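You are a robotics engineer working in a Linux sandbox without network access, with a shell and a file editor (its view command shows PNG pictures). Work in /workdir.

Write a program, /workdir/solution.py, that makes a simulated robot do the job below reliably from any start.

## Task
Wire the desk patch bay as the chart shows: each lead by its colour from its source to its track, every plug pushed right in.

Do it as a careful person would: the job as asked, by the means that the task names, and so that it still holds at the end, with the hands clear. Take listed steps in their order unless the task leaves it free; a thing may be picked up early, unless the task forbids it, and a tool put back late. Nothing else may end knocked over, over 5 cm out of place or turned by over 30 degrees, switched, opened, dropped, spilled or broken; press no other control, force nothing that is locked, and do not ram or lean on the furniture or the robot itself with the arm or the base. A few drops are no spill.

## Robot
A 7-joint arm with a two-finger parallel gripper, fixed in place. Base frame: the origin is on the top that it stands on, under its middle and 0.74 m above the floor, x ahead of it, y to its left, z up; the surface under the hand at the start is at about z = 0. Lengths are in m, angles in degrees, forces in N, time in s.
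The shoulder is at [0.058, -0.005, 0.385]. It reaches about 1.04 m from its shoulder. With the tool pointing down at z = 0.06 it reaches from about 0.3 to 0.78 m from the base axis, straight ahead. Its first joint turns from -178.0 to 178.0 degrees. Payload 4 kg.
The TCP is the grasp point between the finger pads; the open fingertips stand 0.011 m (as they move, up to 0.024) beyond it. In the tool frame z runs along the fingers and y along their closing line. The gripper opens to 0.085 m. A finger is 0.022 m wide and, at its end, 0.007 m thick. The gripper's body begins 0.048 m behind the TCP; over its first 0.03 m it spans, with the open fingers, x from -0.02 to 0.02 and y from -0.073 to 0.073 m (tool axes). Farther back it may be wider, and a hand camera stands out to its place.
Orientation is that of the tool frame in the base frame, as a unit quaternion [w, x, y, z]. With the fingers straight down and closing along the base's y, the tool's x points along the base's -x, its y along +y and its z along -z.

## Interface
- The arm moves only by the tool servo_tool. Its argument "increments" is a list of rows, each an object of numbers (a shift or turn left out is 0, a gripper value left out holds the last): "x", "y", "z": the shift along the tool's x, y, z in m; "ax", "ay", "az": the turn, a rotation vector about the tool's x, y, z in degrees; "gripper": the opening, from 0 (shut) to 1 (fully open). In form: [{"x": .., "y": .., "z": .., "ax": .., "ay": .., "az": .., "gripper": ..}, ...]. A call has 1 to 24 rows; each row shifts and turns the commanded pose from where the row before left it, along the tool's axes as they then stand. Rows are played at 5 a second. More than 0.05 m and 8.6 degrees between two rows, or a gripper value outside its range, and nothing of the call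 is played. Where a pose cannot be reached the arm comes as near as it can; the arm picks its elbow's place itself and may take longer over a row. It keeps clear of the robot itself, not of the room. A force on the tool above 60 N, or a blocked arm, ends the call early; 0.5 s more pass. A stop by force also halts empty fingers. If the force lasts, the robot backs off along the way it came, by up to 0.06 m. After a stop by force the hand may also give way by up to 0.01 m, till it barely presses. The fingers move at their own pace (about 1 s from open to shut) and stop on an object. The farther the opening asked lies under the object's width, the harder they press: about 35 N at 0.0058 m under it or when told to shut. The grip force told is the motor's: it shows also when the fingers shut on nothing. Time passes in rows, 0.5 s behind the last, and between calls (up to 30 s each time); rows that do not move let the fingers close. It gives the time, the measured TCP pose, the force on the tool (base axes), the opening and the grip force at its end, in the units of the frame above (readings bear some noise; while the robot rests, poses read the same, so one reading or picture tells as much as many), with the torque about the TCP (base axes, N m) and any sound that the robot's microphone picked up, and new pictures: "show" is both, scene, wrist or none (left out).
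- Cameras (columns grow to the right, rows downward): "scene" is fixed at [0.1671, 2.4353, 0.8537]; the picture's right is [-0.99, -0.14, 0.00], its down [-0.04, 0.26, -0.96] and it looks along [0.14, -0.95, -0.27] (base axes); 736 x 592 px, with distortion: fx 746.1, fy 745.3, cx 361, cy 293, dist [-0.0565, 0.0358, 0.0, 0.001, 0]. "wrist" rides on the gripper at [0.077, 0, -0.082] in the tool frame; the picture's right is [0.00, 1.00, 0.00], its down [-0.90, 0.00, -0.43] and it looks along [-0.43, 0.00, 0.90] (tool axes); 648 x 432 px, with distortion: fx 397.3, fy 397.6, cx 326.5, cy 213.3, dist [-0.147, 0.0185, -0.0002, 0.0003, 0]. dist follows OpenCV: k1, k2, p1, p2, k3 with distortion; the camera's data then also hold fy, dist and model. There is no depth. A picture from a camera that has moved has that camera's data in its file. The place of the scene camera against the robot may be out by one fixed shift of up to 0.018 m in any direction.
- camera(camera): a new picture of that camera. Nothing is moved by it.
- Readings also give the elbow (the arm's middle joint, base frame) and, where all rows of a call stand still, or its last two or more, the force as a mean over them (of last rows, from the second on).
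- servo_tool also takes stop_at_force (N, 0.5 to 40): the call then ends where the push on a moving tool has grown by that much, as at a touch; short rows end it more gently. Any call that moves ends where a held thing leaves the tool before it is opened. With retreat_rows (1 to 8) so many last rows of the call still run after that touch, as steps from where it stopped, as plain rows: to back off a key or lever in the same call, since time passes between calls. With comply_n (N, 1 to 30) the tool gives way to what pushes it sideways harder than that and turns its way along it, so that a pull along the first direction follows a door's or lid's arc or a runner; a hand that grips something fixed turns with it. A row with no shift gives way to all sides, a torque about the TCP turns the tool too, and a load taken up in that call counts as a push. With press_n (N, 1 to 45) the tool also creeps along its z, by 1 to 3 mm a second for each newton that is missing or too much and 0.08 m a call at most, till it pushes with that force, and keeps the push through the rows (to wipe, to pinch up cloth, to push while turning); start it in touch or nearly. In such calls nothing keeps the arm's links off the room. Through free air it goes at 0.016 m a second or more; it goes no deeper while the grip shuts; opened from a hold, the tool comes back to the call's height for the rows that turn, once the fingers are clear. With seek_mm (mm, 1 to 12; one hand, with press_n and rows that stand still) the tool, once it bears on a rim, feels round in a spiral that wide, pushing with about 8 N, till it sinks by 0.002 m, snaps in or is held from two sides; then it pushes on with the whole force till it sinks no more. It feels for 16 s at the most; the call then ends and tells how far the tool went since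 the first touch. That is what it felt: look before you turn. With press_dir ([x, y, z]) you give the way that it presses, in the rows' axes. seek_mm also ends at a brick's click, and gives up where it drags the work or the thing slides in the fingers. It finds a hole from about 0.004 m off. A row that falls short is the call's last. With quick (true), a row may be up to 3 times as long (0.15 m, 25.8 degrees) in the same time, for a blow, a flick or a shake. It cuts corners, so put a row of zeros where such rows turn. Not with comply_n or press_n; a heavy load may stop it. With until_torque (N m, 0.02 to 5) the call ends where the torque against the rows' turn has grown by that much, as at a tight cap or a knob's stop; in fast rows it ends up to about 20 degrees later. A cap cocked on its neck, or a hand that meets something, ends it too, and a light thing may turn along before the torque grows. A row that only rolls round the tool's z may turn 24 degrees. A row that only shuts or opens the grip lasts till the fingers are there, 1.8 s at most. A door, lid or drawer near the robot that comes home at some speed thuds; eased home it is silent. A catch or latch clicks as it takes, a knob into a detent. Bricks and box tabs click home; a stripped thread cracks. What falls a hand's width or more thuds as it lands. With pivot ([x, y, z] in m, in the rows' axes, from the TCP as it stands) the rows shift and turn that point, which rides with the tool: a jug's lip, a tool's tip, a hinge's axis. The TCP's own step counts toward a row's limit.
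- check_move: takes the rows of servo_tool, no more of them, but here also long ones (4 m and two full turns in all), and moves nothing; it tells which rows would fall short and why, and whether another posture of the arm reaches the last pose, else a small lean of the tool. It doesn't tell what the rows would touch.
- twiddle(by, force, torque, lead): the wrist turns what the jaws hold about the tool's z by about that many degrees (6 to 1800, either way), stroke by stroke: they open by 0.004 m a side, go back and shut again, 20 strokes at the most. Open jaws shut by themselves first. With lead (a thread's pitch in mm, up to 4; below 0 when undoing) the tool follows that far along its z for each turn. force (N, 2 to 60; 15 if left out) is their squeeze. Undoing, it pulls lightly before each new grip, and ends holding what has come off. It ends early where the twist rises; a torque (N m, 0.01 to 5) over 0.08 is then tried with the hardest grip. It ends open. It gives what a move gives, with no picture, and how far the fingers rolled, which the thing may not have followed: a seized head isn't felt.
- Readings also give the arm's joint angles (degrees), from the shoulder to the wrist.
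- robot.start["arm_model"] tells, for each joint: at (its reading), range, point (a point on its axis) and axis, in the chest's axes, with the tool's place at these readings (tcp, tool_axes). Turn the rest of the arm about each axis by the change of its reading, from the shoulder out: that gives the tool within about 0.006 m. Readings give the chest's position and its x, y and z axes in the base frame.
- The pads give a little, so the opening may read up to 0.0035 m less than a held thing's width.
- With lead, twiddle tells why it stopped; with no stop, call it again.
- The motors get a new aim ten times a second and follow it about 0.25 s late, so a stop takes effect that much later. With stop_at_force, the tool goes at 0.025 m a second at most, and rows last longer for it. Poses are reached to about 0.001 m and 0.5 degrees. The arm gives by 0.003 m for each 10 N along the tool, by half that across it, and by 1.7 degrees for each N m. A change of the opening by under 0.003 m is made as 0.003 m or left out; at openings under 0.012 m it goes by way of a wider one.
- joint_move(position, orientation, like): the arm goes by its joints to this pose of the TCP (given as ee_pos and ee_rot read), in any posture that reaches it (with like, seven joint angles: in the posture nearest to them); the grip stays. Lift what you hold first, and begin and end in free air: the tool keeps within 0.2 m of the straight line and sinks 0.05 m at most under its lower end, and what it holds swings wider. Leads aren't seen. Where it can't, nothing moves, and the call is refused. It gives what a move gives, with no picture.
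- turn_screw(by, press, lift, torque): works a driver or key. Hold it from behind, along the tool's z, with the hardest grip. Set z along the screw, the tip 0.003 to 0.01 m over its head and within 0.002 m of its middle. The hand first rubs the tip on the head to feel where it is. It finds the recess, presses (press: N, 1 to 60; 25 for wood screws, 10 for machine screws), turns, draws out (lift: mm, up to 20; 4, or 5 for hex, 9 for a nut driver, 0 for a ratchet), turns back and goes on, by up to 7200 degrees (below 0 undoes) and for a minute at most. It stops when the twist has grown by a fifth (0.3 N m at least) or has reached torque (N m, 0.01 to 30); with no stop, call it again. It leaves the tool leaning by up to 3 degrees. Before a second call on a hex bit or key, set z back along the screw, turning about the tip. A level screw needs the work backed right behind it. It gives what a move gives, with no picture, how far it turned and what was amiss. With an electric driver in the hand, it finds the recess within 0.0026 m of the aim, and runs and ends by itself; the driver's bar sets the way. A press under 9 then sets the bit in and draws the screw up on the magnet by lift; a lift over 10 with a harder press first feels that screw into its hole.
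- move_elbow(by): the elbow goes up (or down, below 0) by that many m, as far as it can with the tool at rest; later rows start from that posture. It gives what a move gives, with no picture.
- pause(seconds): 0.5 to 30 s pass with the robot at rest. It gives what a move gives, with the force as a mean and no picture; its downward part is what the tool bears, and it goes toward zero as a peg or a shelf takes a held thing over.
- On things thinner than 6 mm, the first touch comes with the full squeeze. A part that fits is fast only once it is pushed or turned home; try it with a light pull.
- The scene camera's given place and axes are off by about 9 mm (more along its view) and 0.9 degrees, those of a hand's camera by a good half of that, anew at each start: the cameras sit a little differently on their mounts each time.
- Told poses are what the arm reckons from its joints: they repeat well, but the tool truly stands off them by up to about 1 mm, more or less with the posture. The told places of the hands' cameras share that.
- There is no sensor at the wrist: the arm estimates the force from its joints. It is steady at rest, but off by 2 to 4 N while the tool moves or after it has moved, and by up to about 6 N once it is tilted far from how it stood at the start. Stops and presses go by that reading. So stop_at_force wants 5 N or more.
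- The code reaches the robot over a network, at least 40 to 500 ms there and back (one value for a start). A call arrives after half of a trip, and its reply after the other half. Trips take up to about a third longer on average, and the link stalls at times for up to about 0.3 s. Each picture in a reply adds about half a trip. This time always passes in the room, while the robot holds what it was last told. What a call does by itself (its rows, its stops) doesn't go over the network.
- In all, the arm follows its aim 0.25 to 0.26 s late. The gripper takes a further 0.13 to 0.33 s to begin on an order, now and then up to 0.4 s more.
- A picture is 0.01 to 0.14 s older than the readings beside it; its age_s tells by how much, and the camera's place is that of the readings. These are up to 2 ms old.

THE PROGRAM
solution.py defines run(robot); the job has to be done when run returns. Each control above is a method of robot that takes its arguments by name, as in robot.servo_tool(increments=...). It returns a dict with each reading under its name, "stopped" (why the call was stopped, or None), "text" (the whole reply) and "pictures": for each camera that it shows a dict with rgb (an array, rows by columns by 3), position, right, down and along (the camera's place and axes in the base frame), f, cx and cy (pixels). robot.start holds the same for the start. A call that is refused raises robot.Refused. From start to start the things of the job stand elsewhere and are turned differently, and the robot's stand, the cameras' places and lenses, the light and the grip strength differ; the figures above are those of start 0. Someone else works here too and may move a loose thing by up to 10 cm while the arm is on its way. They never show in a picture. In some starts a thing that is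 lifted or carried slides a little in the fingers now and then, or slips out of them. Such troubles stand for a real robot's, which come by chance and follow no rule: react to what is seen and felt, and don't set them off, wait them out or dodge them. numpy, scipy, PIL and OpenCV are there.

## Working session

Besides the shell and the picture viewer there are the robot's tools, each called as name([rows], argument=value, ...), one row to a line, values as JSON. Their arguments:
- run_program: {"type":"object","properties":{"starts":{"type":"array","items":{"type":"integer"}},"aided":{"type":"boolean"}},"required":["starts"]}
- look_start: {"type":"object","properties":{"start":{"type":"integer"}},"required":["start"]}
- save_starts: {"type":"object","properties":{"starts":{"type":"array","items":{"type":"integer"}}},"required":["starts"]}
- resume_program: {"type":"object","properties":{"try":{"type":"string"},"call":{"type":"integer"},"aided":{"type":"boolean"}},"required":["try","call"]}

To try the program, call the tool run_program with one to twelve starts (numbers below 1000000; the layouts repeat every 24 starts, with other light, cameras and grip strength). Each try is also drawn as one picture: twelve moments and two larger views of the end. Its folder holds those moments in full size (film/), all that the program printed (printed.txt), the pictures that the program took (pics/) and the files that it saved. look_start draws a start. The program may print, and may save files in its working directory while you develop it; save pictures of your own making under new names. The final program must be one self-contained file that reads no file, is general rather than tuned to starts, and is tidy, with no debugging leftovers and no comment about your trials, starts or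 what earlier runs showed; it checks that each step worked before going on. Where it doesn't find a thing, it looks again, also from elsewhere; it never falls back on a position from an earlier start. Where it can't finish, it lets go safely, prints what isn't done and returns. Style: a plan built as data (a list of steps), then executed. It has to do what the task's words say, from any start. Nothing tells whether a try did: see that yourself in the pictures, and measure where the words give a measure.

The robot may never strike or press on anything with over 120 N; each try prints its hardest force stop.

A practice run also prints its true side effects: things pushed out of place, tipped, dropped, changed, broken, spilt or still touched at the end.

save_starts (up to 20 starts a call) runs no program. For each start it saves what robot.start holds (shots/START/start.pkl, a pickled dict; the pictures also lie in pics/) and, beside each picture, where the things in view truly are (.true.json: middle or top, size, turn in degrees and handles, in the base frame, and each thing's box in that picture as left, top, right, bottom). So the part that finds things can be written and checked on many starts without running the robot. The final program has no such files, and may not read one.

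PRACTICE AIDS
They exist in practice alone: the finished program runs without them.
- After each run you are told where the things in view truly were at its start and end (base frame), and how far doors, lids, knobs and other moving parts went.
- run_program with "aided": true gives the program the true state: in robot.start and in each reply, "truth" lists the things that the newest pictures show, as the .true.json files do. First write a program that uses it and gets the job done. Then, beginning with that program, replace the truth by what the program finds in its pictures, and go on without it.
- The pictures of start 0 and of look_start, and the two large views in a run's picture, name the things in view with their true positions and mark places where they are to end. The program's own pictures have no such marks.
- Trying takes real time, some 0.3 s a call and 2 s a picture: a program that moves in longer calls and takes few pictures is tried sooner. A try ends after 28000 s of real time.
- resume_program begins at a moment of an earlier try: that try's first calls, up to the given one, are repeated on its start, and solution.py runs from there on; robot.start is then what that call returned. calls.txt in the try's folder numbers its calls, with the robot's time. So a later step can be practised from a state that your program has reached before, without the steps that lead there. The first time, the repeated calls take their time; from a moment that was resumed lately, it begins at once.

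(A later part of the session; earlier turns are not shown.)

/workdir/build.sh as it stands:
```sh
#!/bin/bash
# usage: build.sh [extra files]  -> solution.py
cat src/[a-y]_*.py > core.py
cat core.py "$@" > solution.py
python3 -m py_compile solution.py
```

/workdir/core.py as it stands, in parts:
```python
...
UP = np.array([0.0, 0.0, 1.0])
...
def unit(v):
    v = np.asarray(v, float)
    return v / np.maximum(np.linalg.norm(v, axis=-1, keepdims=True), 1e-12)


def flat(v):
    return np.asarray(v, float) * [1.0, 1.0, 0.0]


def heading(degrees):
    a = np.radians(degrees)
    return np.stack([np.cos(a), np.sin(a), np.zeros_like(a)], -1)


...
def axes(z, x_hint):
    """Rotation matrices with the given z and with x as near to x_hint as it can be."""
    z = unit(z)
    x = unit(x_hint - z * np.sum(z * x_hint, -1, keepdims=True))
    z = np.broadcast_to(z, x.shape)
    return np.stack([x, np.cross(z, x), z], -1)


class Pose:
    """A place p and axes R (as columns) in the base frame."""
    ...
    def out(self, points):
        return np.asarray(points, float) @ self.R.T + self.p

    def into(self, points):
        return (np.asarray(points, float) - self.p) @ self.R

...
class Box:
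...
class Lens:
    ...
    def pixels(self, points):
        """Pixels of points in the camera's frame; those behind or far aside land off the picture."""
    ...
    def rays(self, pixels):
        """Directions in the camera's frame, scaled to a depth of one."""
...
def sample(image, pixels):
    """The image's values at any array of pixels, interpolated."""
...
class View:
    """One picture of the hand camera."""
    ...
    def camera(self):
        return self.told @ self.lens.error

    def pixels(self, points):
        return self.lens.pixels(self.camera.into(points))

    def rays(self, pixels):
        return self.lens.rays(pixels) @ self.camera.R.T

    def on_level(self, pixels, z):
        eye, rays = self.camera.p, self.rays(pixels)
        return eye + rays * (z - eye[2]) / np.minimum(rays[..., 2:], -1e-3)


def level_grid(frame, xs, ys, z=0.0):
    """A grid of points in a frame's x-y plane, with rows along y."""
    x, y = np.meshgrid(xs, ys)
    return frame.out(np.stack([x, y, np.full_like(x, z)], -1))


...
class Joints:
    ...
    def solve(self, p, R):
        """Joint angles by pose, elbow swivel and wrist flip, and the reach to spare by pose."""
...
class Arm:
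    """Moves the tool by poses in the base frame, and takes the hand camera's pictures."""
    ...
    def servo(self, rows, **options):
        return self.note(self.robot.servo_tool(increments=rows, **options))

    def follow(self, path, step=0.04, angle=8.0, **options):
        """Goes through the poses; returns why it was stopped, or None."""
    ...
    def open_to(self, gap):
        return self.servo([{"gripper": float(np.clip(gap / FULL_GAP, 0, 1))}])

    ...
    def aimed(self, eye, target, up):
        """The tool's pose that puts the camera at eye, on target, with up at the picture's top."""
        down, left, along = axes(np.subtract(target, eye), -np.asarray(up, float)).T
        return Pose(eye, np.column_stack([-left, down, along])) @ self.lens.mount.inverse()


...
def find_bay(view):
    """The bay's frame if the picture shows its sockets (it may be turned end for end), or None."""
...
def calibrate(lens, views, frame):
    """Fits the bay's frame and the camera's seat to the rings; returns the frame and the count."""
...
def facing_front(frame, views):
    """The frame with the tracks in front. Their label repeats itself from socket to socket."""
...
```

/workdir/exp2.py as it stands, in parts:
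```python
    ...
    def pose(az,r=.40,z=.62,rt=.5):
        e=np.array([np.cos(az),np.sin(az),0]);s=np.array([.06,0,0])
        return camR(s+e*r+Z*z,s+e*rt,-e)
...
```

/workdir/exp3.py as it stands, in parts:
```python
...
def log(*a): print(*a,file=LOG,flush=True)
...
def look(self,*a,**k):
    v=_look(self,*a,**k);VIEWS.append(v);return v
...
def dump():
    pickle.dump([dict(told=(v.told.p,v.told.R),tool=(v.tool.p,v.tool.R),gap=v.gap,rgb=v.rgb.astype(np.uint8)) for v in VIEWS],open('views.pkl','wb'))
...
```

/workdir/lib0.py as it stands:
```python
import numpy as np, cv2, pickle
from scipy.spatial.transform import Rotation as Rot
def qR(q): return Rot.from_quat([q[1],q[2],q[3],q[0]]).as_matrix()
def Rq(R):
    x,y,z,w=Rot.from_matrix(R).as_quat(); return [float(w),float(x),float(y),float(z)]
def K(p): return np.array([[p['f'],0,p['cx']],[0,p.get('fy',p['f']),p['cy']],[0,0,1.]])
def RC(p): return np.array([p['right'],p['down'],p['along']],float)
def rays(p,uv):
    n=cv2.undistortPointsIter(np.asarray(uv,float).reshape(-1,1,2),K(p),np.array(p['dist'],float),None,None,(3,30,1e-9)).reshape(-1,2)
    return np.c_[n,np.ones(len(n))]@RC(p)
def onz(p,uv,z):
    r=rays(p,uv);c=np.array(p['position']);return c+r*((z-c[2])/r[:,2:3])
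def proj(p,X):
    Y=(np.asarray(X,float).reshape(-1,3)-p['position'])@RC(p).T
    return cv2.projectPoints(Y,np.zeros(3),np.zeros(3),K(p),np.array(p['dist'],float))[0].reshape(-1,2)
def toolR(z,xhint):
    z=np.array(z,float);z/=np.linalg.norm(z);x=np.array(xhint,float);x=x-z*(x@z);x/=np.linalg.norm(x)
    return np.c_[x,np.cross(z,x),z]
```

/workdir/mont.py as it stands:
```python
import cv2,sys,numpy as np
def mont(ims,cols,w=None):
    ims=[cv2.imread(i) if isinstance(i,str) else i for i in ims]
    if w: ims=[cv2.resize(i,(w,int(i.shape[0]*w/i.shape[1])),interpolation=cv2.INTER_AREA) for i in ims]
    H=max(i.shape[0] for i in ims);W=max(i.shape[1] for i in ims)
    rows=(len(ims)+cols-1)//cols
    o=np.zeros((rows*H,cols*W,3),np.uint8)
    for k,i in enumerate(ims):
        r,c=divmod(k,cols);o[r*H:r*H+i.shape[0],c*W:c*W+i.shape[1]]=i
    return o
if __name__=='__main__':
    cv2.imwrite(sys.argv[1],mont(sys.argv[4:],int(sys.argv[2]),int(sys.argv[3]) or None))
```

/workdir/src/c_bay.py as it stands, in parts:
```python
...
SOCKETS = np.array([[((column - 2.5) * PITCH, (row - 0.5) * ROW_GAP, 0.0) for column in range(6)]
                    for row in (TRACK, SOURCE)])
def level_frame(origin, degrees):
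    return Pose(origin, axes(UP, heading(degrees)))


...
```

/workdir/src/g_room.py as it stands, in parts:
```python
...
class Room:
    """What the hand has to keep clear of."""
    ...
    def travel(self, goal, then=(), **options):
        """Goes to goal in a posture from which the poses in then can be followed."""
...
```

View /workdir/v/a.png

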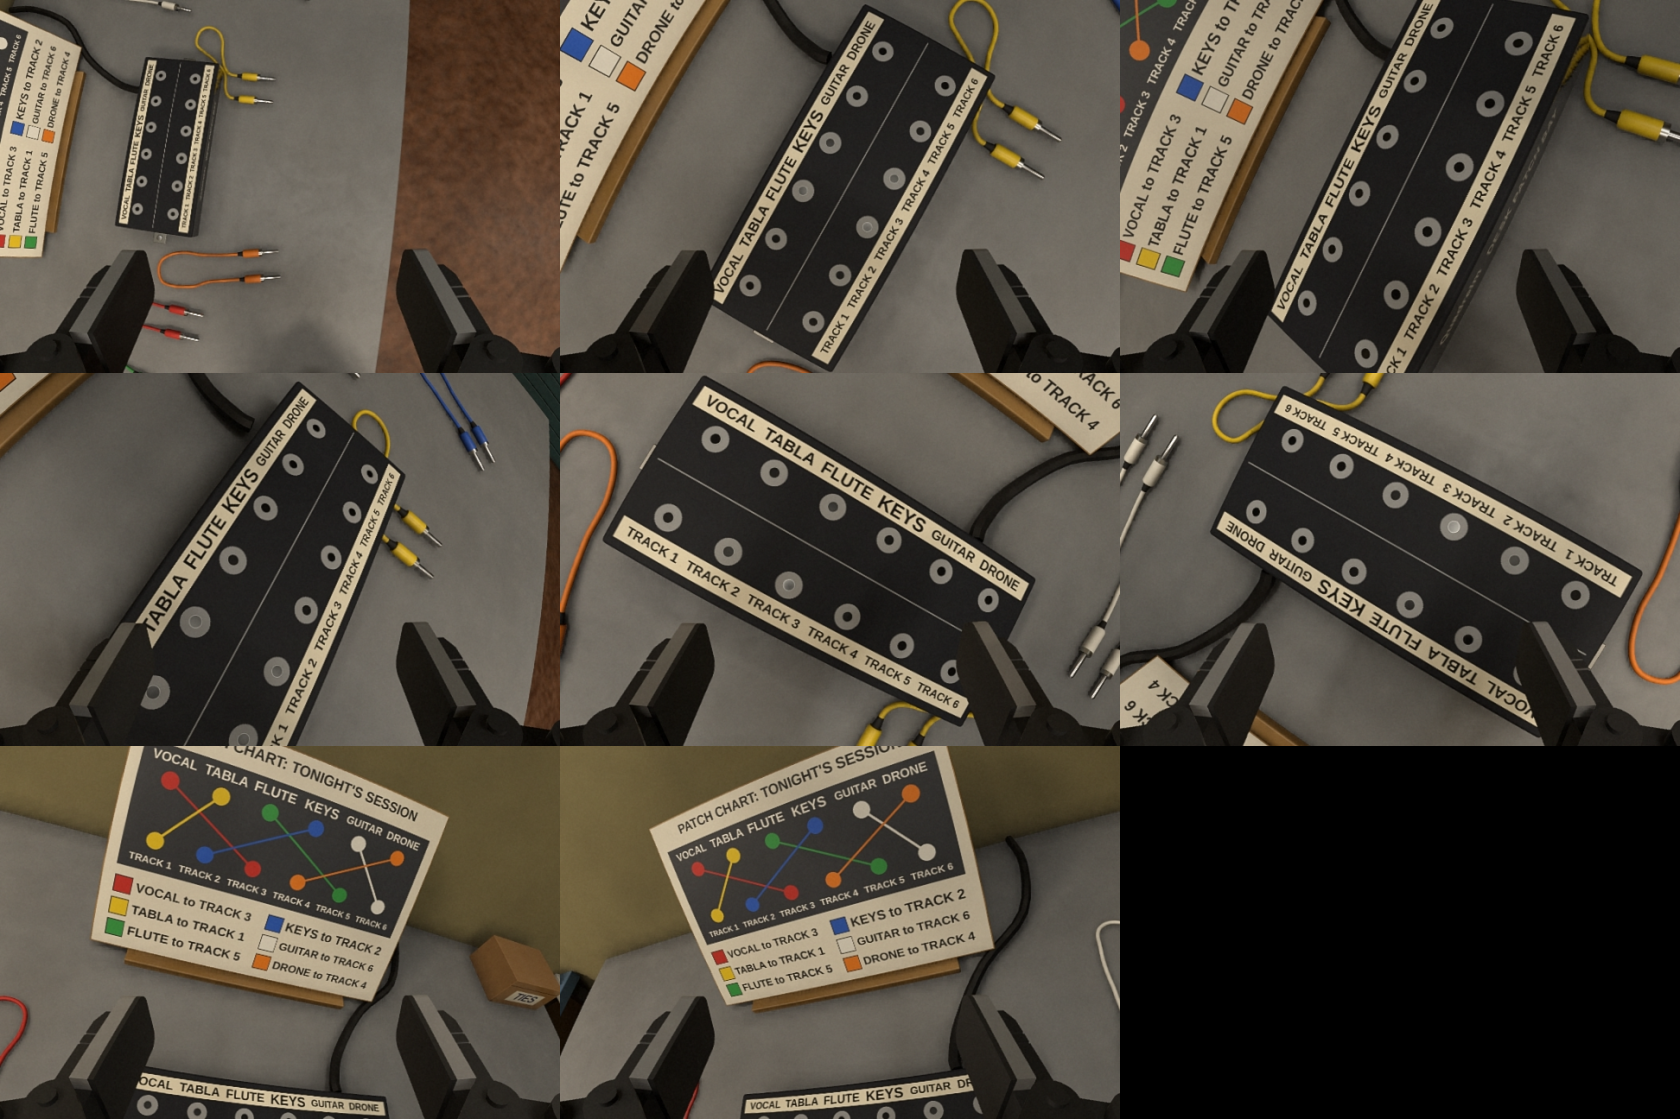

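```bash
cd /workdir; cat > dev.py <<'E'
from core import *
import pickle,glob,os,time
from mont import mont
np.set_printoptions(precision=4,suppress=True,linewidth=170)
def lastrun(k=-1): return sorted(glob.glob('/workdir/runs/*/'))[k]
def startof(d): return int(d.rstrip('/').split('start')[-1].split('_')[0])
def load(d,err=None):
    s=pickle.load(open(f'/workdir/shots/{startof(d)%24}/start.pkl','rb'))
    class R: start=s
    arm=Arm(R);V=[]
    for x in pickle.load(open(d+'views.pkl','rb')):
        v=View.__new__(View);v.lens=arm.lens;v.told=Pose(*x['told']);v.tool=Pose(*x['tool']);v.gap=x['gap'];v.rgb=x['rgb'].astype(np.float32);v.grey=v.rgb.mean(2);V.append(v)
    return arm,V
def tri(vs,px):
    A=np.zeros((3,3));b=np.zeros(3)
    for v,p in zip(vs,px):
        r=unit(v.rays(np.array(p,float)));M=np.eye(3)-np.outer(r,r);A+=M;b+=M@v.camera.p
    return np.linalg.solve(A,b)
def bgr(v): return v.rgb[...,::-1].astype(np.uint8).copy()
E
python3 - <<'E'
from dev import *
arm,V=load('/workdir/runs/011_start1/')
f=find_bay(V[0]);f,n=calibrate(arm.lens,V[:6],f);f=facing_front(f,V[:6])
k=648/560
a=[(170,780),(397,858),(155,840),(377,907),(92,939),(373,1001),(448,817),(125,961),(343,1006)]
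b=[(698,869),(911,793),(717,915),(927,852),(728,1004),(994,949),None,(753,1011),(959,969)]
X=[]
for p,q in zip(a,b):
    if q:
        x=tri(V[-2:],[(p[0]*k,(p[1]-746)*k),((q[0]-560)*k,(q[1]-746)*k)]);X.append(x);print(f.into(x))
X=np.array(X);c=X[:4].mean(0);ex=unit(X[1]+X[3]-X[0]-X[2]);ey=unit(X[0]+X[1]-X[2]-X[3]);ch=Pose(c,axes(np.cross(ex,ey),ex));print(ch.into(X),f.R.T@ch.R)
g=level_grid(ch,np.arange(-.25,.25,.001),np.arange(.15,-.25,-.001))
A=np.maximum(*[sample(v.rgb,v.pixels(g))*(i+1)/(i+1) for i,v in enumerate(V[-2:])])
A=sample(V[-1].rgb,V[-1].pixels(g))
print('wall',f.into(V[-2].on_level(np.array([(5,810-746),(108,842-746),(440,940-746)])*k,0)),f.into(V[-1].on_level(np.array([(565-560,935-746),(680-560,912-746),(1115-560,815-746)])*k,0)))
print('edge',f.into(V[0].on_level(np.array([(408,10),(378,360)])*k,0)))
g=level_grid(f,np.arange(-.2,.2,.0005),np.arange(.1,-.1,-.0005))
B=sample(V[4].rgb,V[4].pixels(g))
s=pickle.load(open('shots/13/start.pkl','rb'));p=s['pictures']['scene']
import lib0
print(lib0.onz(p,[(80+808/1.8,120+553/1.8),(80+1005/1.8,120+460/1.8),(80+945/1.8,120+750/1.8)],.08),lib0.onz(p,[(80+808/1.8,120+553/1.8)],.1))
arm2,_=load('/workdir/runs/011_start1/')
P=pickle.load(open('runs/009_start13/pics.pkl','rb'));arm.lens.error=Pose([-.002,.0011,-.0149],Rotation.from_rotvec([.0028,.0112,-.0019]).as_matrix())
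W=[View(arm.lens,p,Pose(p['tp'],p['tR']),0) for p in (P[0],P[5])];k=648/480.5
print('plate',tri(W,[(258*k,88*k),((741-480.5)*k,(447-386.5)*k)]),tri(W,[(256*k,120*k),((738-480.5)*k,(486-386.5)*k)]))
cv2.imwrite('v/a.png',mont([A[...,::-1].astype(np.uint8),B[...,::-1].astype(np.uint8)],2))
E
```

```text
[-0.1846  0.3367  0.1587]
[0.1256 0.3363 0.1593]
[-0.1844  0.3004  0.0963]
[0.1254 0.301  0.095 ]
[-0.2373  0.2303 -0.0319]
[ 0.1784  0.2233 -0.0239]
[-0.1879  0.2117 -0.037 ]
[ 0.1288  0.211  -0.034 ]
[[-0.1551  0.0361 -0.0004]
 [ 0.1551  0.0367  0.0004]
 [-0.1549 -0.0361  0.0004]
 [ 0.155  -0.0367 -0.0004]
 [-0.2077 -0.1823 -0.0016]
 [ 0.208  -0.1785  0.0088]
 [-0.1583 -0.1958  0.0121]
 [ 0.1584 -0.1933  0.0145]] [[ 1.      0.0007  0.0008]
 [ 0.0004  0.4919 -0.8707]
 [-0.001   0.8707  0.4919]]
wall [[-0.4888  0.4601 -0.0453]
 [-0.2912  0.4469 -0.0453]
 [ 0.4184  0.442  -0.0453]] [[-1.0844  0.6563 -0.0453]
 [-0.4813  0.5467 -0.0453]
 [ 0.465   0.4475 -0.0453]]
edge [[ 0.3413 -0.4165 -0.0453]
 [-0.3373 -0.4207 -0.0453]]
[[ 0.1194  0.2183  0.08  ]
 [ 0.1229 -0.0015  0.08  ]
 [-0.0094  0.2198  0.08  ]] [[0.1171 0.2304 0.1   ]]
plate [0.1171 0.2167 0.0969] [0.1188 0.2169 0.0665]
```

View /workdir/v/a.png

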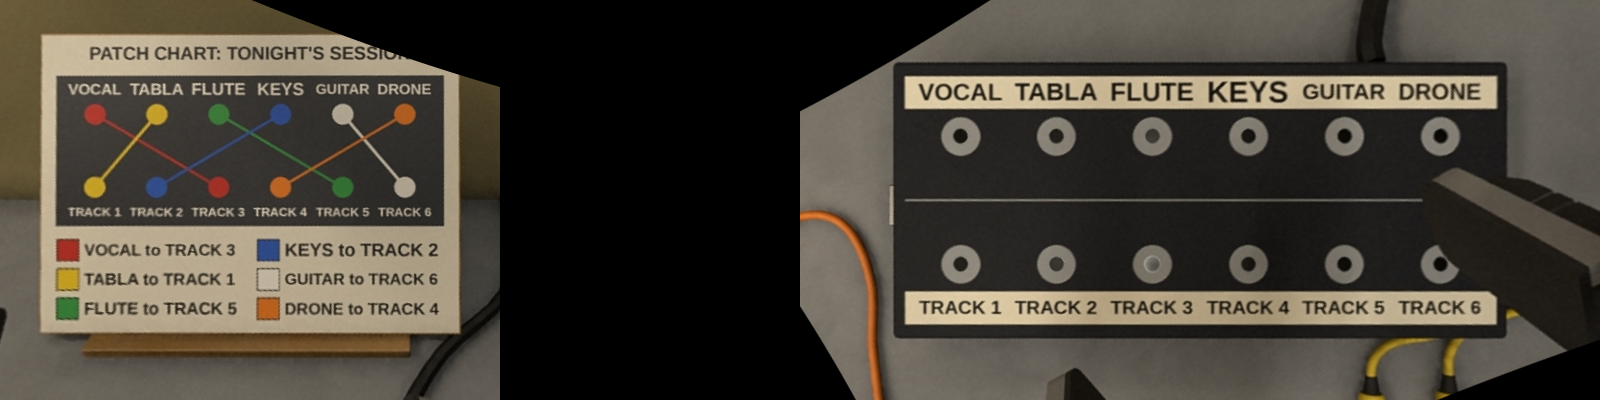

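```bash
cd /workdir; sed -i 's/^PLATE = .*/PLATE = Box((-0.15, -0.22, 0.065), (0.12, 0.22, 0.1))/' src/g_room.py
cat > exp4.py <<'E'
def scene(arm): return arm.robot.camera(camera='scene')
def pick(arm,room,c,deg,al):
    d=heading(deg);tip=np.array([*c,.0065])+d*.0365
    R=axes(d*np.cos(np.radians(al))-UP*np.sin(np.radians(al)),UP)
    C=flat(tip-d*.052)+UP*.0008
    g=Pose(C-R@[-.011,0,.025],R)
    arm.open_to(.03)
    log(room.travel(g+UP*.07,[g]));arm.follow([g+UP*.01]);arm.follow([g]);log('at',arm.pose.p-g.p,arm.force)
    arm.open_to(0);log(arm.gap,arm.reply['grip_force'],arm.force)
    tt=arm.pose.into(tip);arm.look()
    arm.follow([g+UP*.15]);arm.look()
    return tt
def insert(arm,room,S,e,al,tt,seek):
    R=axes(-UP*np.cos(np.radians(al))+e*np.sin(np.radians(al)),-e)
    g=Pose(S-R@tt,R)
    log(room.travel(g+UP*.1,[g],heights=(.25,)),arm.angles)
    arm.follow([g+UP*.006]);arm.look();arm.follow([g+UP*.003]);f0=arm.force
    if not seek:
        for k in range(14):
            arm.servo([dict(zip('xyz',map(float,-R.T@UP*.003))),{},{}]);log(k,(arm.pose.p-g.p)*1000,arm.force,arm.gap,arm.reply.get('sound'),[l for l in arm.reply['text'].split('\n') if 'ound' in l or 'click' in l])
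            if k==3:arm.look()
            if arm.force[2]>30:break
    else:
        arm.follow([g+UP*.002+e*seek]);arm.look()
        arm.servo([{},{}],press_n=18,press_dir=(-R.T@UP).tolist(),seek_mm=4);log((arm.pose.p-g.p)*1000,arm.reply['text'])
    arm.look();scene(arm)
    arm.open_to(.03);arm.follow([arm.pose+(-R[:,2]*.06)]);arm.look();arm.follow([arm.pose+(-R[:,2]*.06)]);arm.look()
    room.travel(arm.aimed(S+UP*.3-e*.2,S+UP*.05,e));arm.look();log([x for x in scene(arm)['truth'] if x['centre'][2]>.02])
def run(robot):
    arm=Arm(robot);room=Room(arm)
    bay=level_frame([0.5868,-0.1473,0.0453],-44.9)
    room.solids['bay']=Box((-.153,-.069,-.045),(.153,.069,.0),bay)
    room.solids['chart']=Box((-.25,.22,-.045),(.25,.5,.2),bay)
    tt=pick(arm,room,(.307,.046),-139,40)
    insert(arm,room,bay.out(SOCKETS[1,5]),bay.R[:,0],40,tt,0)
    tt=pick(arm,room,(.269,.148),-158,40)
    insert(arm,room,bay.out(SOCKETS[1,2]),bay.R[:,0],40,tt,.003)
    dump()
E
./build.sh exp3.py exp4.py
```

```text
(no output)
```

run_program(starts=[1], aided=true)

```text
start 1: the program ran to its end; ended at 99 s after 70 calls; force stops 0; side effects: none; picture: runs/012_start1/film.png
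truly, at the start (base frame, m): red patch lead middle [0.409, 0.105, 0.003]; red plug middle [0.307, 0.046, 0.006], turned -49.0 degrees; red plug middle [0.336, 0.012, 0.006], turned -49.0 degrees; yellow patch lead middle [0.679, -0.316, 0.003]; yellow plug middle [0.565, -0.319, 0.006], turned -44.0 degrees; yellow plug middle [0.598, -0.35, 0.006], turned -44.0 degrees; green patch lead middle [0.368, 0.213, 0.003]; green plug middle [0.252, 0.19, 0.006], turned -67.0 degrees; green plug middle [0.269, 0.148, 0.006], turned -68.0 degrees; blue patch lead middle [0.818, -0.509, 0.003]; blue plug middle [0.701, -0.523, 0.006], turned -73.0 degrees; blue plug middle [0.714, -0.565, 0.006], turned -73.0 degrees; white patch lead middle [0.932, -0.267, 0.003]; white plug middle [0.824, -0.314, 0.006], turned -55.0 degrees; white plug middle [0.849, -0.351, 0.006], turned -55.0 degrees; orange patch lead middle [0.384, -0.049, 0.003]
truly, at the end (base frame, m): red patch lead middle [0.759, -0.162, 0.067]; red plug middle [0.695, -0.211, 0.063], turned -135.0 degrees; red plug middle [0.871, -0.239, 0.008], turned 53.0 degrees; yellow patch lead middle [0.679, -0.316, 0.003]; yellow plug middle [0.565, -0.319, 0.006], turned -44.0 degrees; yellow plug middle [0.598, -0.35, 0.006], turned -44.0 degrees; green patch lead middle [0.644, -0.083, 0.16]; green plug middle [0.665, -0.087, 0.035], turned -147.0 degrees; green plug middle [0.593, -0.109, 0.061], turned -135.0 degrees; blue patch lead middle [0.818, -0.509, 0.003]; blue plug middle [0.701, -0.523, 0.006], turned -73.0 degrees; blue plug middle [0.714, -0.565, 0.006], turned -73.0 degrees; white patch lead middle [0.934, -0.27, 0.003]; white plug middle [0.823, -0.314, 0.007], turned -59.0 degrees; white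 plug middle [0.849, -0.351, 0.007], turned -56.0 degrees; orange patch lead middle [0.384, -0.049, 0.003]
```

```bash
cd /workdir; d=$(ls -d runs/*/ | tail -1); cat $d/log.txt; cd $d/pics; python3 ../../../mont.py ../../../v/a.png 5 400 $(ls *.png | grep -v ^000)
```

```text
True
at [-0.      0.0007  0.0003] [ 1.8 -2.3 -0.4]
0.0128 31.8 [ 2.04 -2.4   0.21]
True [  27.2   56.5   58.7   99.3  -70.2   19.8 -160.6]
0 [ 0.8743  0.0177 -0.264 ] [1.56 0.41 0.95] 0.0128 None []
1 [ 0.4743 -0.7823 -3.464 ] [0.77 0.02 0.74] 0.0128 None []
2 [ 0.0743 -0.1823 -6.764 ] [ 0.22 -1.4   1.8 ] 0.0128 None []
3 [ 0.0743 -0.5823 -9.164 ] [ 0.1 -0.7  1.6] 0.0128 None []
4 [ -0.3257  -0.6823 -10.464 ] [-1.07 -0.48  4.71] 0.0128 None []
5 [ -0.5257  -0.9823 -11.464 ] [-2.04 -0.03  7.59] 0.0128 None []
6 [  0.1743  -1.1823 -12.464 ] [-2.5  -0.01  9.32] 0.0132 None []
7 [  0.1743  -1.5823 -16.864 ] [-2.56 -1.05  7.77] 0.0128 None []
8 [ -0.0257  -1.2823 -17.764 ] [-3.64 -0.16 10.48] 0.0128 None []
9 [ -0.0257  -1.4823 -17.964 ] [-5.19  0.98 14.48] 0.0128 None []
10 [  0.0743  -1.6823 -18.664 ] [-6.96  1.24 18.87] 0.0128 None []
11 [  0.0743  -2.0823 -19.664 ] [-8.56  1.49 22.28] 0.0128 None []
12 [  0.2743  -2.1823 -20.164 ] [-9.82  2.01 25.28] 0.0128 None []
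13 [  0.5743  -2.5823 -21.764 ] [-11.1    2.78  27.48] 0.0128 None []
[{'name': 'red patch lead', 'centre': [0.759, -0.162, 0.067], 'corners': [[0.74, -0.109, 0.065], [0.694, -0.21, 0.097], [0.848, -0.214, 0.012], [0.77, -0.118, 0.036]], 'top_z': 0.129}, {'name': 'red plug', 'centre': [0.695, -0.211, 0.063], 'size': [0.013, 0.013, 0.073], 'yaw': -135.0, 'tilt': 1, 'foot_top_z': [0.026, 0.1]}]
True
at [ 0.0003 -0.0006  0.0007] [ 0.  -2.1  1. ]
0.0128 31.4 [ 0.05 -2.21  1.1 ]
True [  54.9   75.6   92.1  120.5  -93.8   47.8 -152.2]
STOP stopped in row 2: it sank and bears again, or is held from two sides; the commanded pose is now the measured one
[ -0.0136  -0.3115 -24.4428] time_s: 84.4
ee_pos: [0.578, -0.0948, 0.0852]
ee_rot: [0.378, 0.351, 0.843, -0.155]
wrist_force: [-0.1, 1.8, 0.9]
mean force: [-2.32, 3.18, 9.05]
ft_torque: [-0.29, -0.09, -0.02]
finger_gap: 0.0128
grip_force: 31.8
joint angles: [58.9, 96.8, 78.6, 122.8, -125.5, 40.3, -148.0]
elbow: [0.2842, 0.352, 0.329]
joints allow a turn about the tool's z of: [90.0, -350.0]
the tool went since the first touch: [-0.0017, 0.0021, -0.0135]
chest position: [0.0002, 0.0001, 0.3848]
chest axes: [[1.0, 0.0, 0.0], [0.0, 1.0, 0.0], [0.0, 0.0, 1.0]]
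stopped in row 2: it sank and bears again, or is held from two sides; the commanded pose is now the measured one
[{'name': 'red patch lead', 'centre': [0.759, -0.162, 0.067], 'corners': [[0.74, -0.109, 0.065], [0.694, -0.21, 0.097], [0.848, -0.214, 0.012], [0.77, -0.118, 0.036]], 'top_z': 0.129}, {'name': 'red plug', 'centre': [0.695, -0.211, 0.063], 'size': [0.013, 0.013, 0.073], 'yaw': -135.0, 'tilt': 1, 'foot_top_z': [0.026, 0.1]}, {'name': 'green patch lead', 'centre': [0.644, -0.083, 0.16], 'corners': [[0.593, -0.11, 0.096], [0.595, -0.11, 0.12], [0.676, -0.057, 0.203], [0.676, -0.057, 0.203]], 'top_z': 0.227}, {'name': 'green plug', 'centre': [0.665, -0.087, 0.035], 'size': [0.013, 0.013, 0.073], 'yaw': -147.0, 'tilt': 17, 'foot_top_z': [-0.002, 0.072]}, {'name': 'green plug', 'centre': [0.593, -0.109, 0.061], 'size': [0.013, 0.013, 0.073], 'yaw': -135.0, 'tilt': 0, 'foot_top_z': [0.025, 0.098]}]
```

View /workdir/v/a.png

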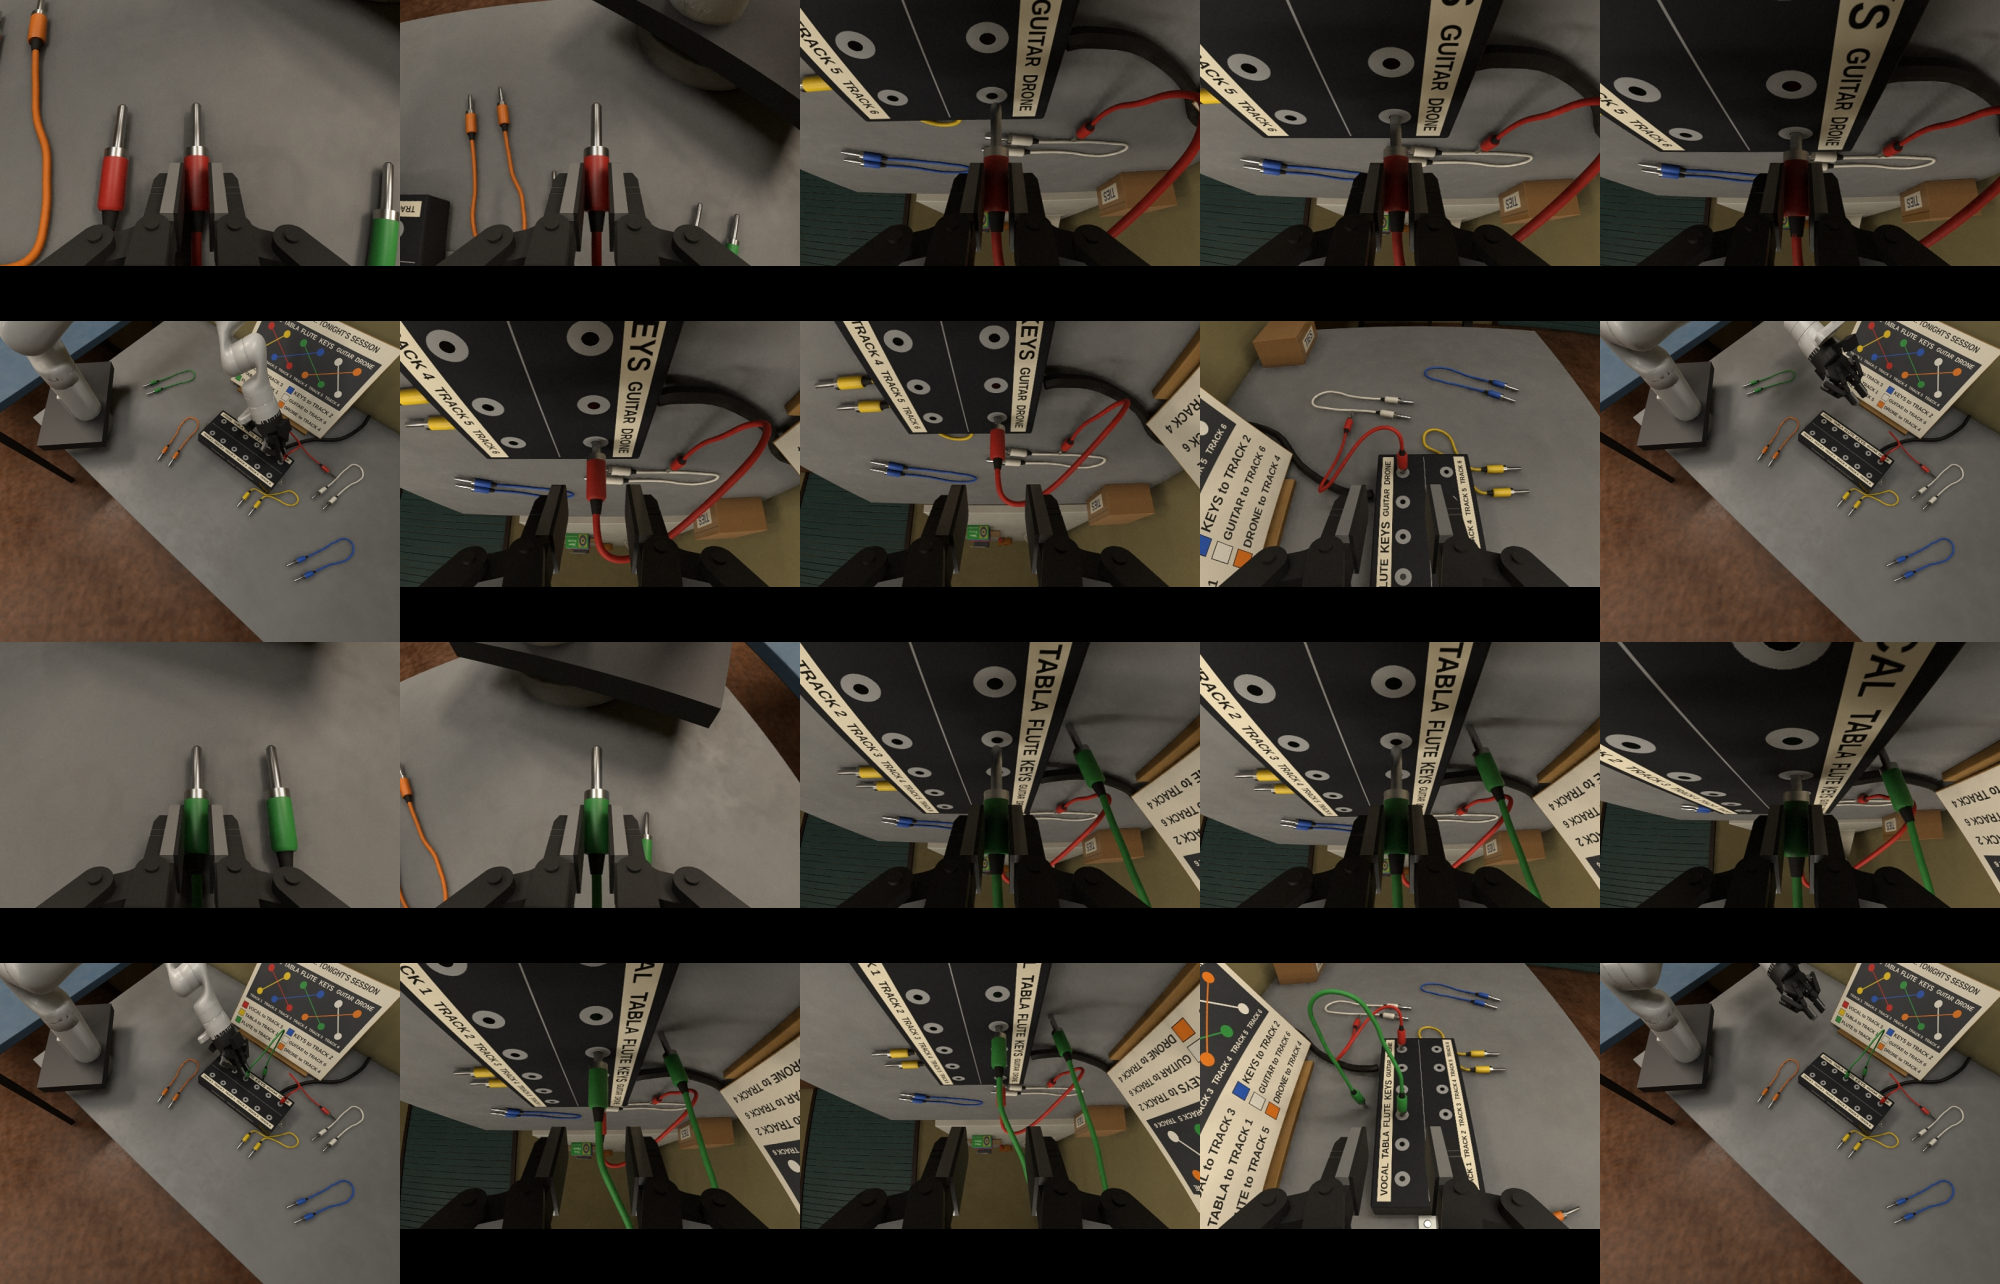

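```bash
cd /workdir; python3 - <<'E'
s=open('exp4.py').read()
s=s[:s.index('    tt=pick(arm,room,(.307')]+'''
    for col,name in ((2,'green'),(5,'red')):
        S=bay.out(SOCKETS[1,col]);e=bay.R[:,0] if col==2 else unit(bay.R[:,0]+bay.R[:,1]*.8);al=50
        R=axes(-UP*np.cos(np.radians(al))+e*np.sin(np.radians(al)),-e)
        g=Pose(S+UP*.056-R@[.008,0,.021],R)
        arm.open_to(.025)
        log(room.travel(g+(-R[:,2]*.06),[g]));arm.follow([g]);arm.open_to(.008);arm.look()
        for k in range(16):
            arm.servo([dict(zip('xyz',map(float,-R.T@UP*.003))),{},{}]);log(k,(arm.pose.p-g.p)*1000,arm.force,arm.gap,[l for l in arm.reply['text'].split('\\n') if 'ound' in l or 'click' in l])
            if arm.force[2]>48:break
        arm.look();arm.follow([g]);arm.open_to(.025);arm.follow([g+(-R[:,2]*.06)]);arm.look()
        log([x for x in scene(arm)['truth'] if x['centre'][2]>.02 and 'plug' in x['name']])
    dump()
'''
open('exp5.py','w').write(s)
E
./build.sh exp3.py exp5.py; tail -1 runs/012_start1/calls.txt
```

```text
70 99.0 s camera
```

resume_program(try="012_start1", call=68, aided=true)

```text
start 1: the program crashed; ended at 98 s after 0 calls; force stops 0; side effects: none; picture: runs/013_start1/film.png
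truly, at the start (base frame, m): red patch lead middle [0.409, 0.105, 0.003]; red plug middle [0.307, 0.046, 0.006], turned -49.0 degrees; red plug middle [0.336, 0.012, 0.006], turned -49.0 degrees; yellow patch lead middle [0.679, -0.316, 0.003]; yellow plug middle [0.565, -0.319, 0.006], turned -44.0 degrees; yellow plug middle [0.598, -0.35, 0.006], turned -44.0 degrees; green patch lead middle [0.368, 0.213, 0.003]; green plug middle [0.252, 0.19, 0.006], turned -67.0 degrees; green plug middle [0.269, 0.148, 0.006], turned -68.0 degrees; blue patch lead middle [0.818, -0.509, 0.003]; blue plug middle [0.701, -0.523, 0.006], turned -73.0 degrees; blue plug middle [0.714, -0.565, 0.006], turned -73.0 degrees; white patch lead middle [0.932, -0.267, 0.003]; white plug middle [0.824, -0.314, 0.006], turned -55.0 degrees; white plug middle [0.849, -0.351, 0.006], turned -55.0 degrees; orange patch lead middle [0.384, -0.049, 0.003]
truly, at the end (base frame, m): red patch lead middle [0.759, -0.162, 0.067]; red plug middle [0.695, -0.211, 0.063], turned -135.0 degrees; red plug middle [0.871, -0.239, 0.008], turned 53.0 degrees; yellow patch lead middle [0.679, -0.316, 0.003]; yellow plug middle [0.565, -0.319, 0.006], turned -44.0 degrees; yellow plug middle [0.598, -0.35, 0.006], turned -44.0 degrees; green patch lead middle [0.644, -0.083, 0.16]; green plug middle [0.665, -0.087, 0.035], turned -147.0 degrees; green plug middle [0.593, -0.109, 0.061], turned -135.0 degrees; blue patch lead middle [0.818, -0.509, 0.003]; blue plug middle [0.701, -0.523, 0.006], turned -73.0 degrees; blue plug middle [0.714, -0.565, 0.006], turned -73.0 degrees; white patch lead middle [0.934, -0.27, 0.003]; white plug middle [0.823, -0.314, 0.007], turned -59.0 degrees; white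 plug middle [0.849, -0.351, 0.007], turned -56.0 degrees; orange patch lead middle [0.384, -0.049, 0.003]
Traceback (most recent call last):
  File "solution.py", line 692, in run
    arm=Arm(robot);room=Room(arm)
  File "solution.py", line 317, in __init__
    self.lens = Lens(robot.start["pictures"]["wrist"], self.pose)
                     ~~~~~~~~~~~~~~~~~~~~~~~^^^^^^^^^
KeyError: 'wrist'
```

```bash
cd /workdir; d=$(ls -d runs/*/ | tail -1); cat $d/log.txt; cd $d/pics; ls; python3 ../../../mont.py ../../../v/a.png 3 0 $(ls *wrist.png | tail -6)
```

```text
__pycache__
build.sh
core.py
dev.py
exp0.py
exp1.py
exp2.py
exp3.py
exp4.py
exp5.py
exp_base.py
kin0.py
lib0.py
mont.py
pics
runs
shots
solution.py
src
start0
t1.py
t2.py
t3.py
vbash: cd: runs/013_start1//pics: No such file or directory
ls: cannot access '*wrist.png': No such file or directory
python3.13: can't open file '/workdir/../../../mont.py': [Errno 2] No such file or directory
```

View /workdir/v/a.png

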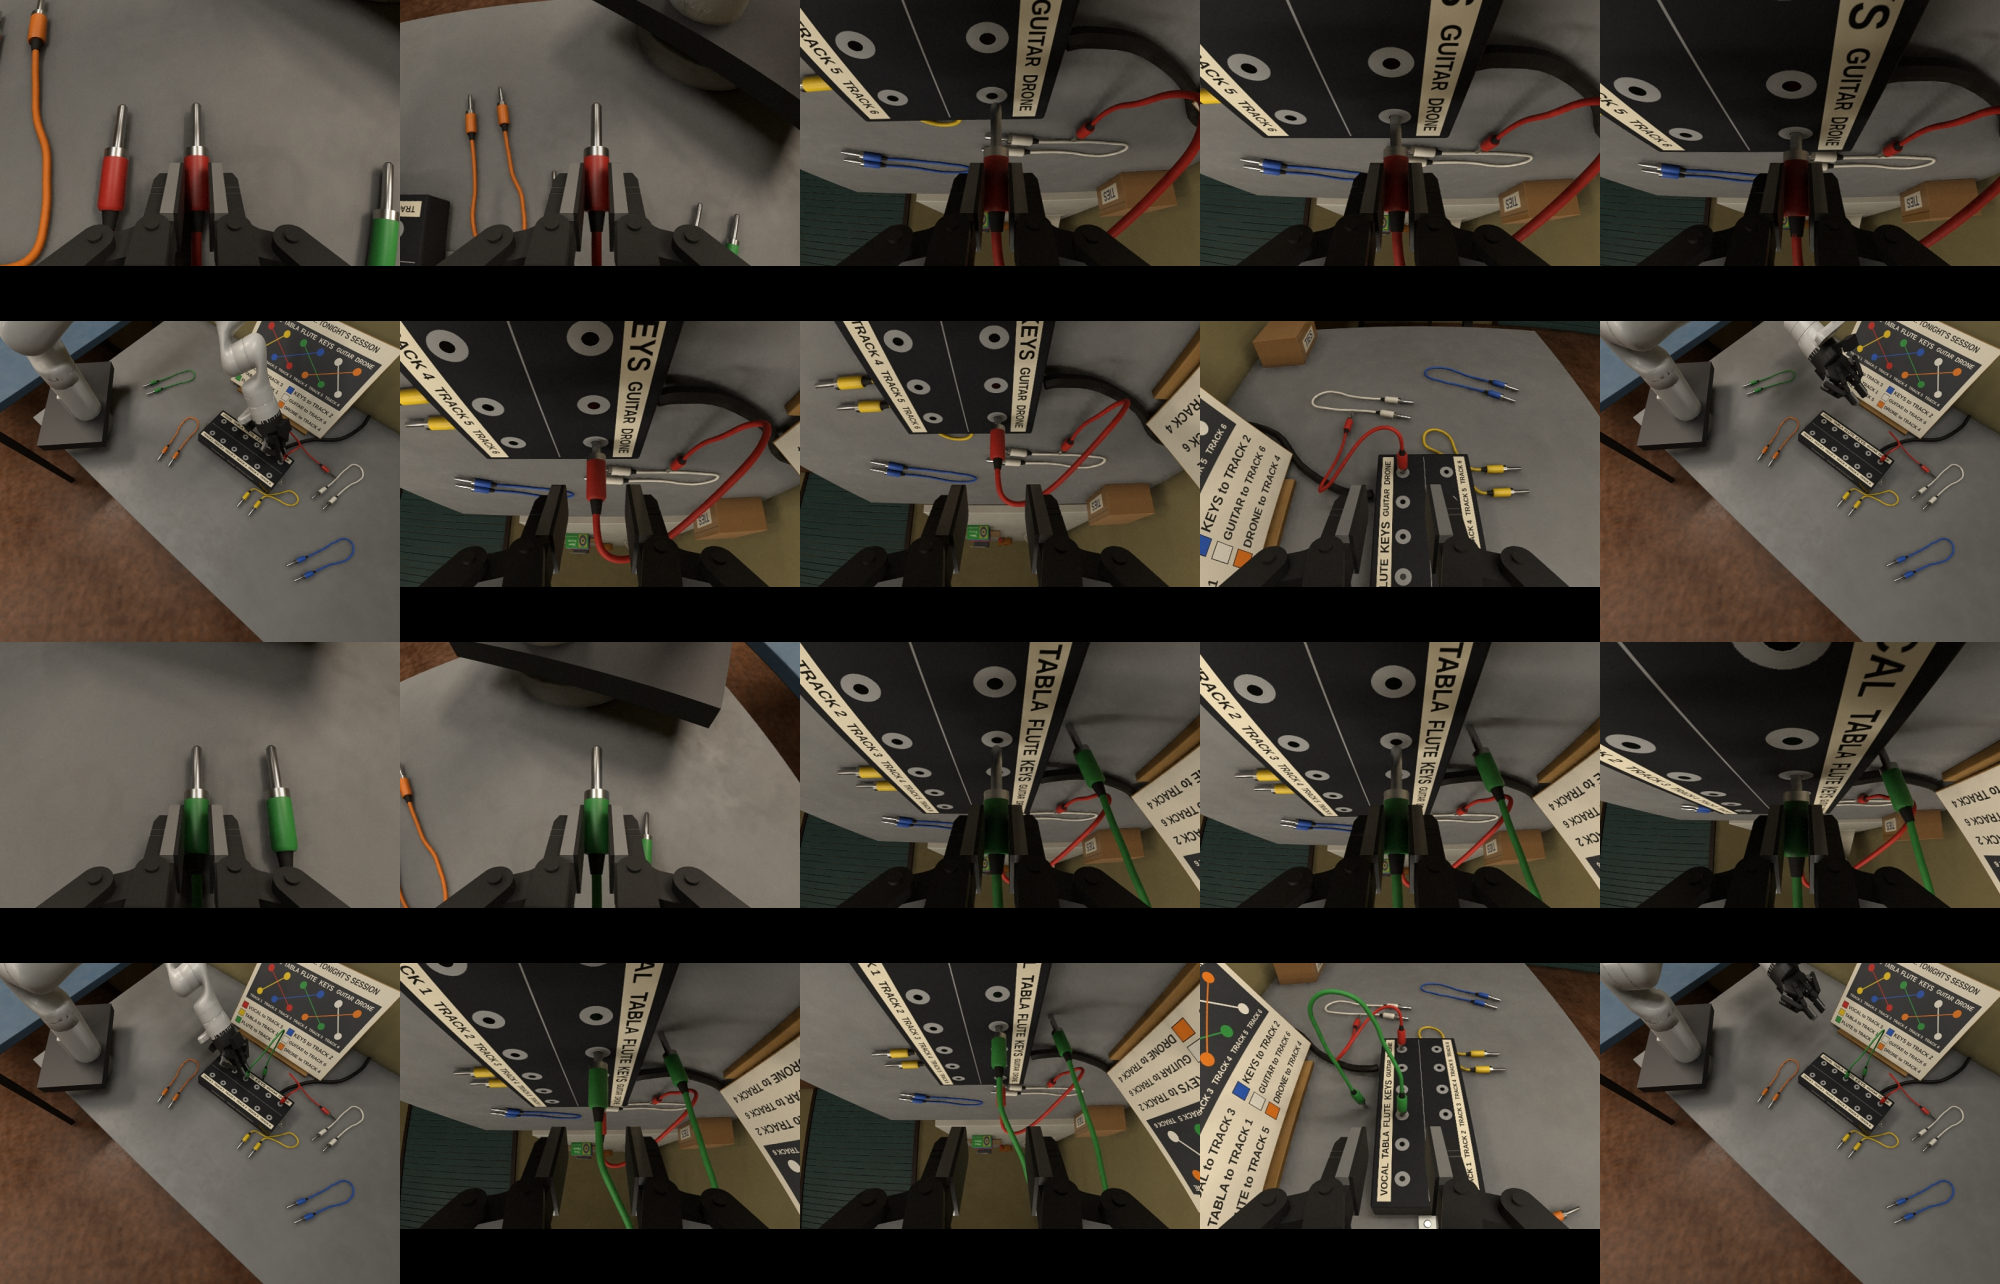

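```bash
cd /workdir; python3 - <<'E'
s=open('exp3.py').read()
s+='''
_init=Arm.__init__
def init(self,robot):
    if 'wrist' not in robot.start.get('pictures',{}) or 'ee_pos' not in robot.start:
        m=robot.start.get('arm_model');r=robot.servo_tool(increments=[{}],show='wrist');robot.start=dict(r,arm_model=m or MODEL)
    elif 'arm_model' not in robot.start: robot.start['arm_model']=MODEL
    _init(self,robot)
MODEL={'at': [3.46, 33.01, -35.34, 86.87, 20.06, 66.5, 137.43], 'range': [[-175.0, 175.0], [-126.0, 126.0], [-175.0, 175.0], [2.0, 145.0], [-175.0, 175.0], [-117.0, 117.0], [-175.0, 175.0]], 'point': [[0.06, 0.0, -0.1283], [0.0603, -0.0054, 0.0], [0.1751, -0.0048, 0.1764], [0.2861, 0.0071, 0.3549], [0.4238, 0.1413, 0.2739], [0.4953, 0.207, 0.2317], [0.4952, 0.2073, 0.0643]],'tcp': [0.4953, 0.2074, -0.0778]}
Arm.__init__=init
'''
open('exp3.py','w').write(s)
E
./build.sh exp3.py exp5.py
```

```text
(no output)
```

resume_program(try="012_start1", call=68, aided=true)

```text
start 1: the program ran to its end; ended at 168 s after 57 calls; force stops 0; side effects: deskbay green lead is still touched; picture: runs/014_start1/film.png
truly, at the start (base frame, m): red patch lead middle [0.409, 0.105, 0.003]; red plug middle [0.307, 0.046, 0.006], turned -49.0 degrees; red plug middle [0.336, 0.012, 0.006], turned -49.0 degrees; yellow patch lead middle [0.679, -0.316, 0.003]; yellow plug middle [0.565, -0.319, 0.006], turned -44.0 degrees; yellow plug middle [0.598, -0.35, 0.006], turned -44.0 degrees; green patch lead middle [0.368, 0.213, 0.003]; green plug middle [0.252, 0.19, 0.006], turned -67.0 degrees; green plug middle [0.269, 0.148, 0.006], turned -68.0 degrees; blue patch lead middle [0.818, -0.509, 0.003]; blue plug middle [0.701, -0.523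, 0.006], turned -73.0 degrees; blue plug middle [0.714, -0.565, 0.006], turned -73.0 degrees; white patch lead middle [0.932, -0.267, 0.003]; white plug middle [0.824, -0.314, 0.006], turned -55.0 degrees; white plug middle [0.849, -0.351, 0.006], turned -55.0 degrees; orange patch lead middle [0.384, -0.049, 0.003]
truly, at the end (base frame, m): red patch lead middle [0.76, -0.16, 0.059]; red plug middle [0.694, -0.211, 0.052], turned -133.0 degrees; red plug middle [0.871, -0.239, 0.007], turned 46.0 degrees; yellow patch lead middle [0.679, -0.316, 0.003]; yellow plug middle [0.565, -0.319, 0.006], turned -44.0 degrees; yellow plug middle [0.598, -0.35, 0.006], turned -44.0 degrees; green patch lead middle [0.653, -0.15, 0.085]; green plug middle [0.654, -0.038, 0.012], turned 174.0 degrees; blue patch lead middle [0.818, -0.509, 0.003]; blue plug middle [0.701, -0.523, 0.006], turned -73.0 degrees; blue plug middle [0.714, -0.565, 0.006], turned -73.0 degrees; white patch lead middle [0.934, -0.27, 0.003]; white plug middle [0.823, -0.314, 0.007], turned -60.0 degrees; white plug middle [0.849, -0.351, 0.007], turned -56.0 degrees; orange patch lead middle [0.384, -0.049, 0.003]; orange plug middle [0.302, -0.133, 0.007], turned -33.0 degrees
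```

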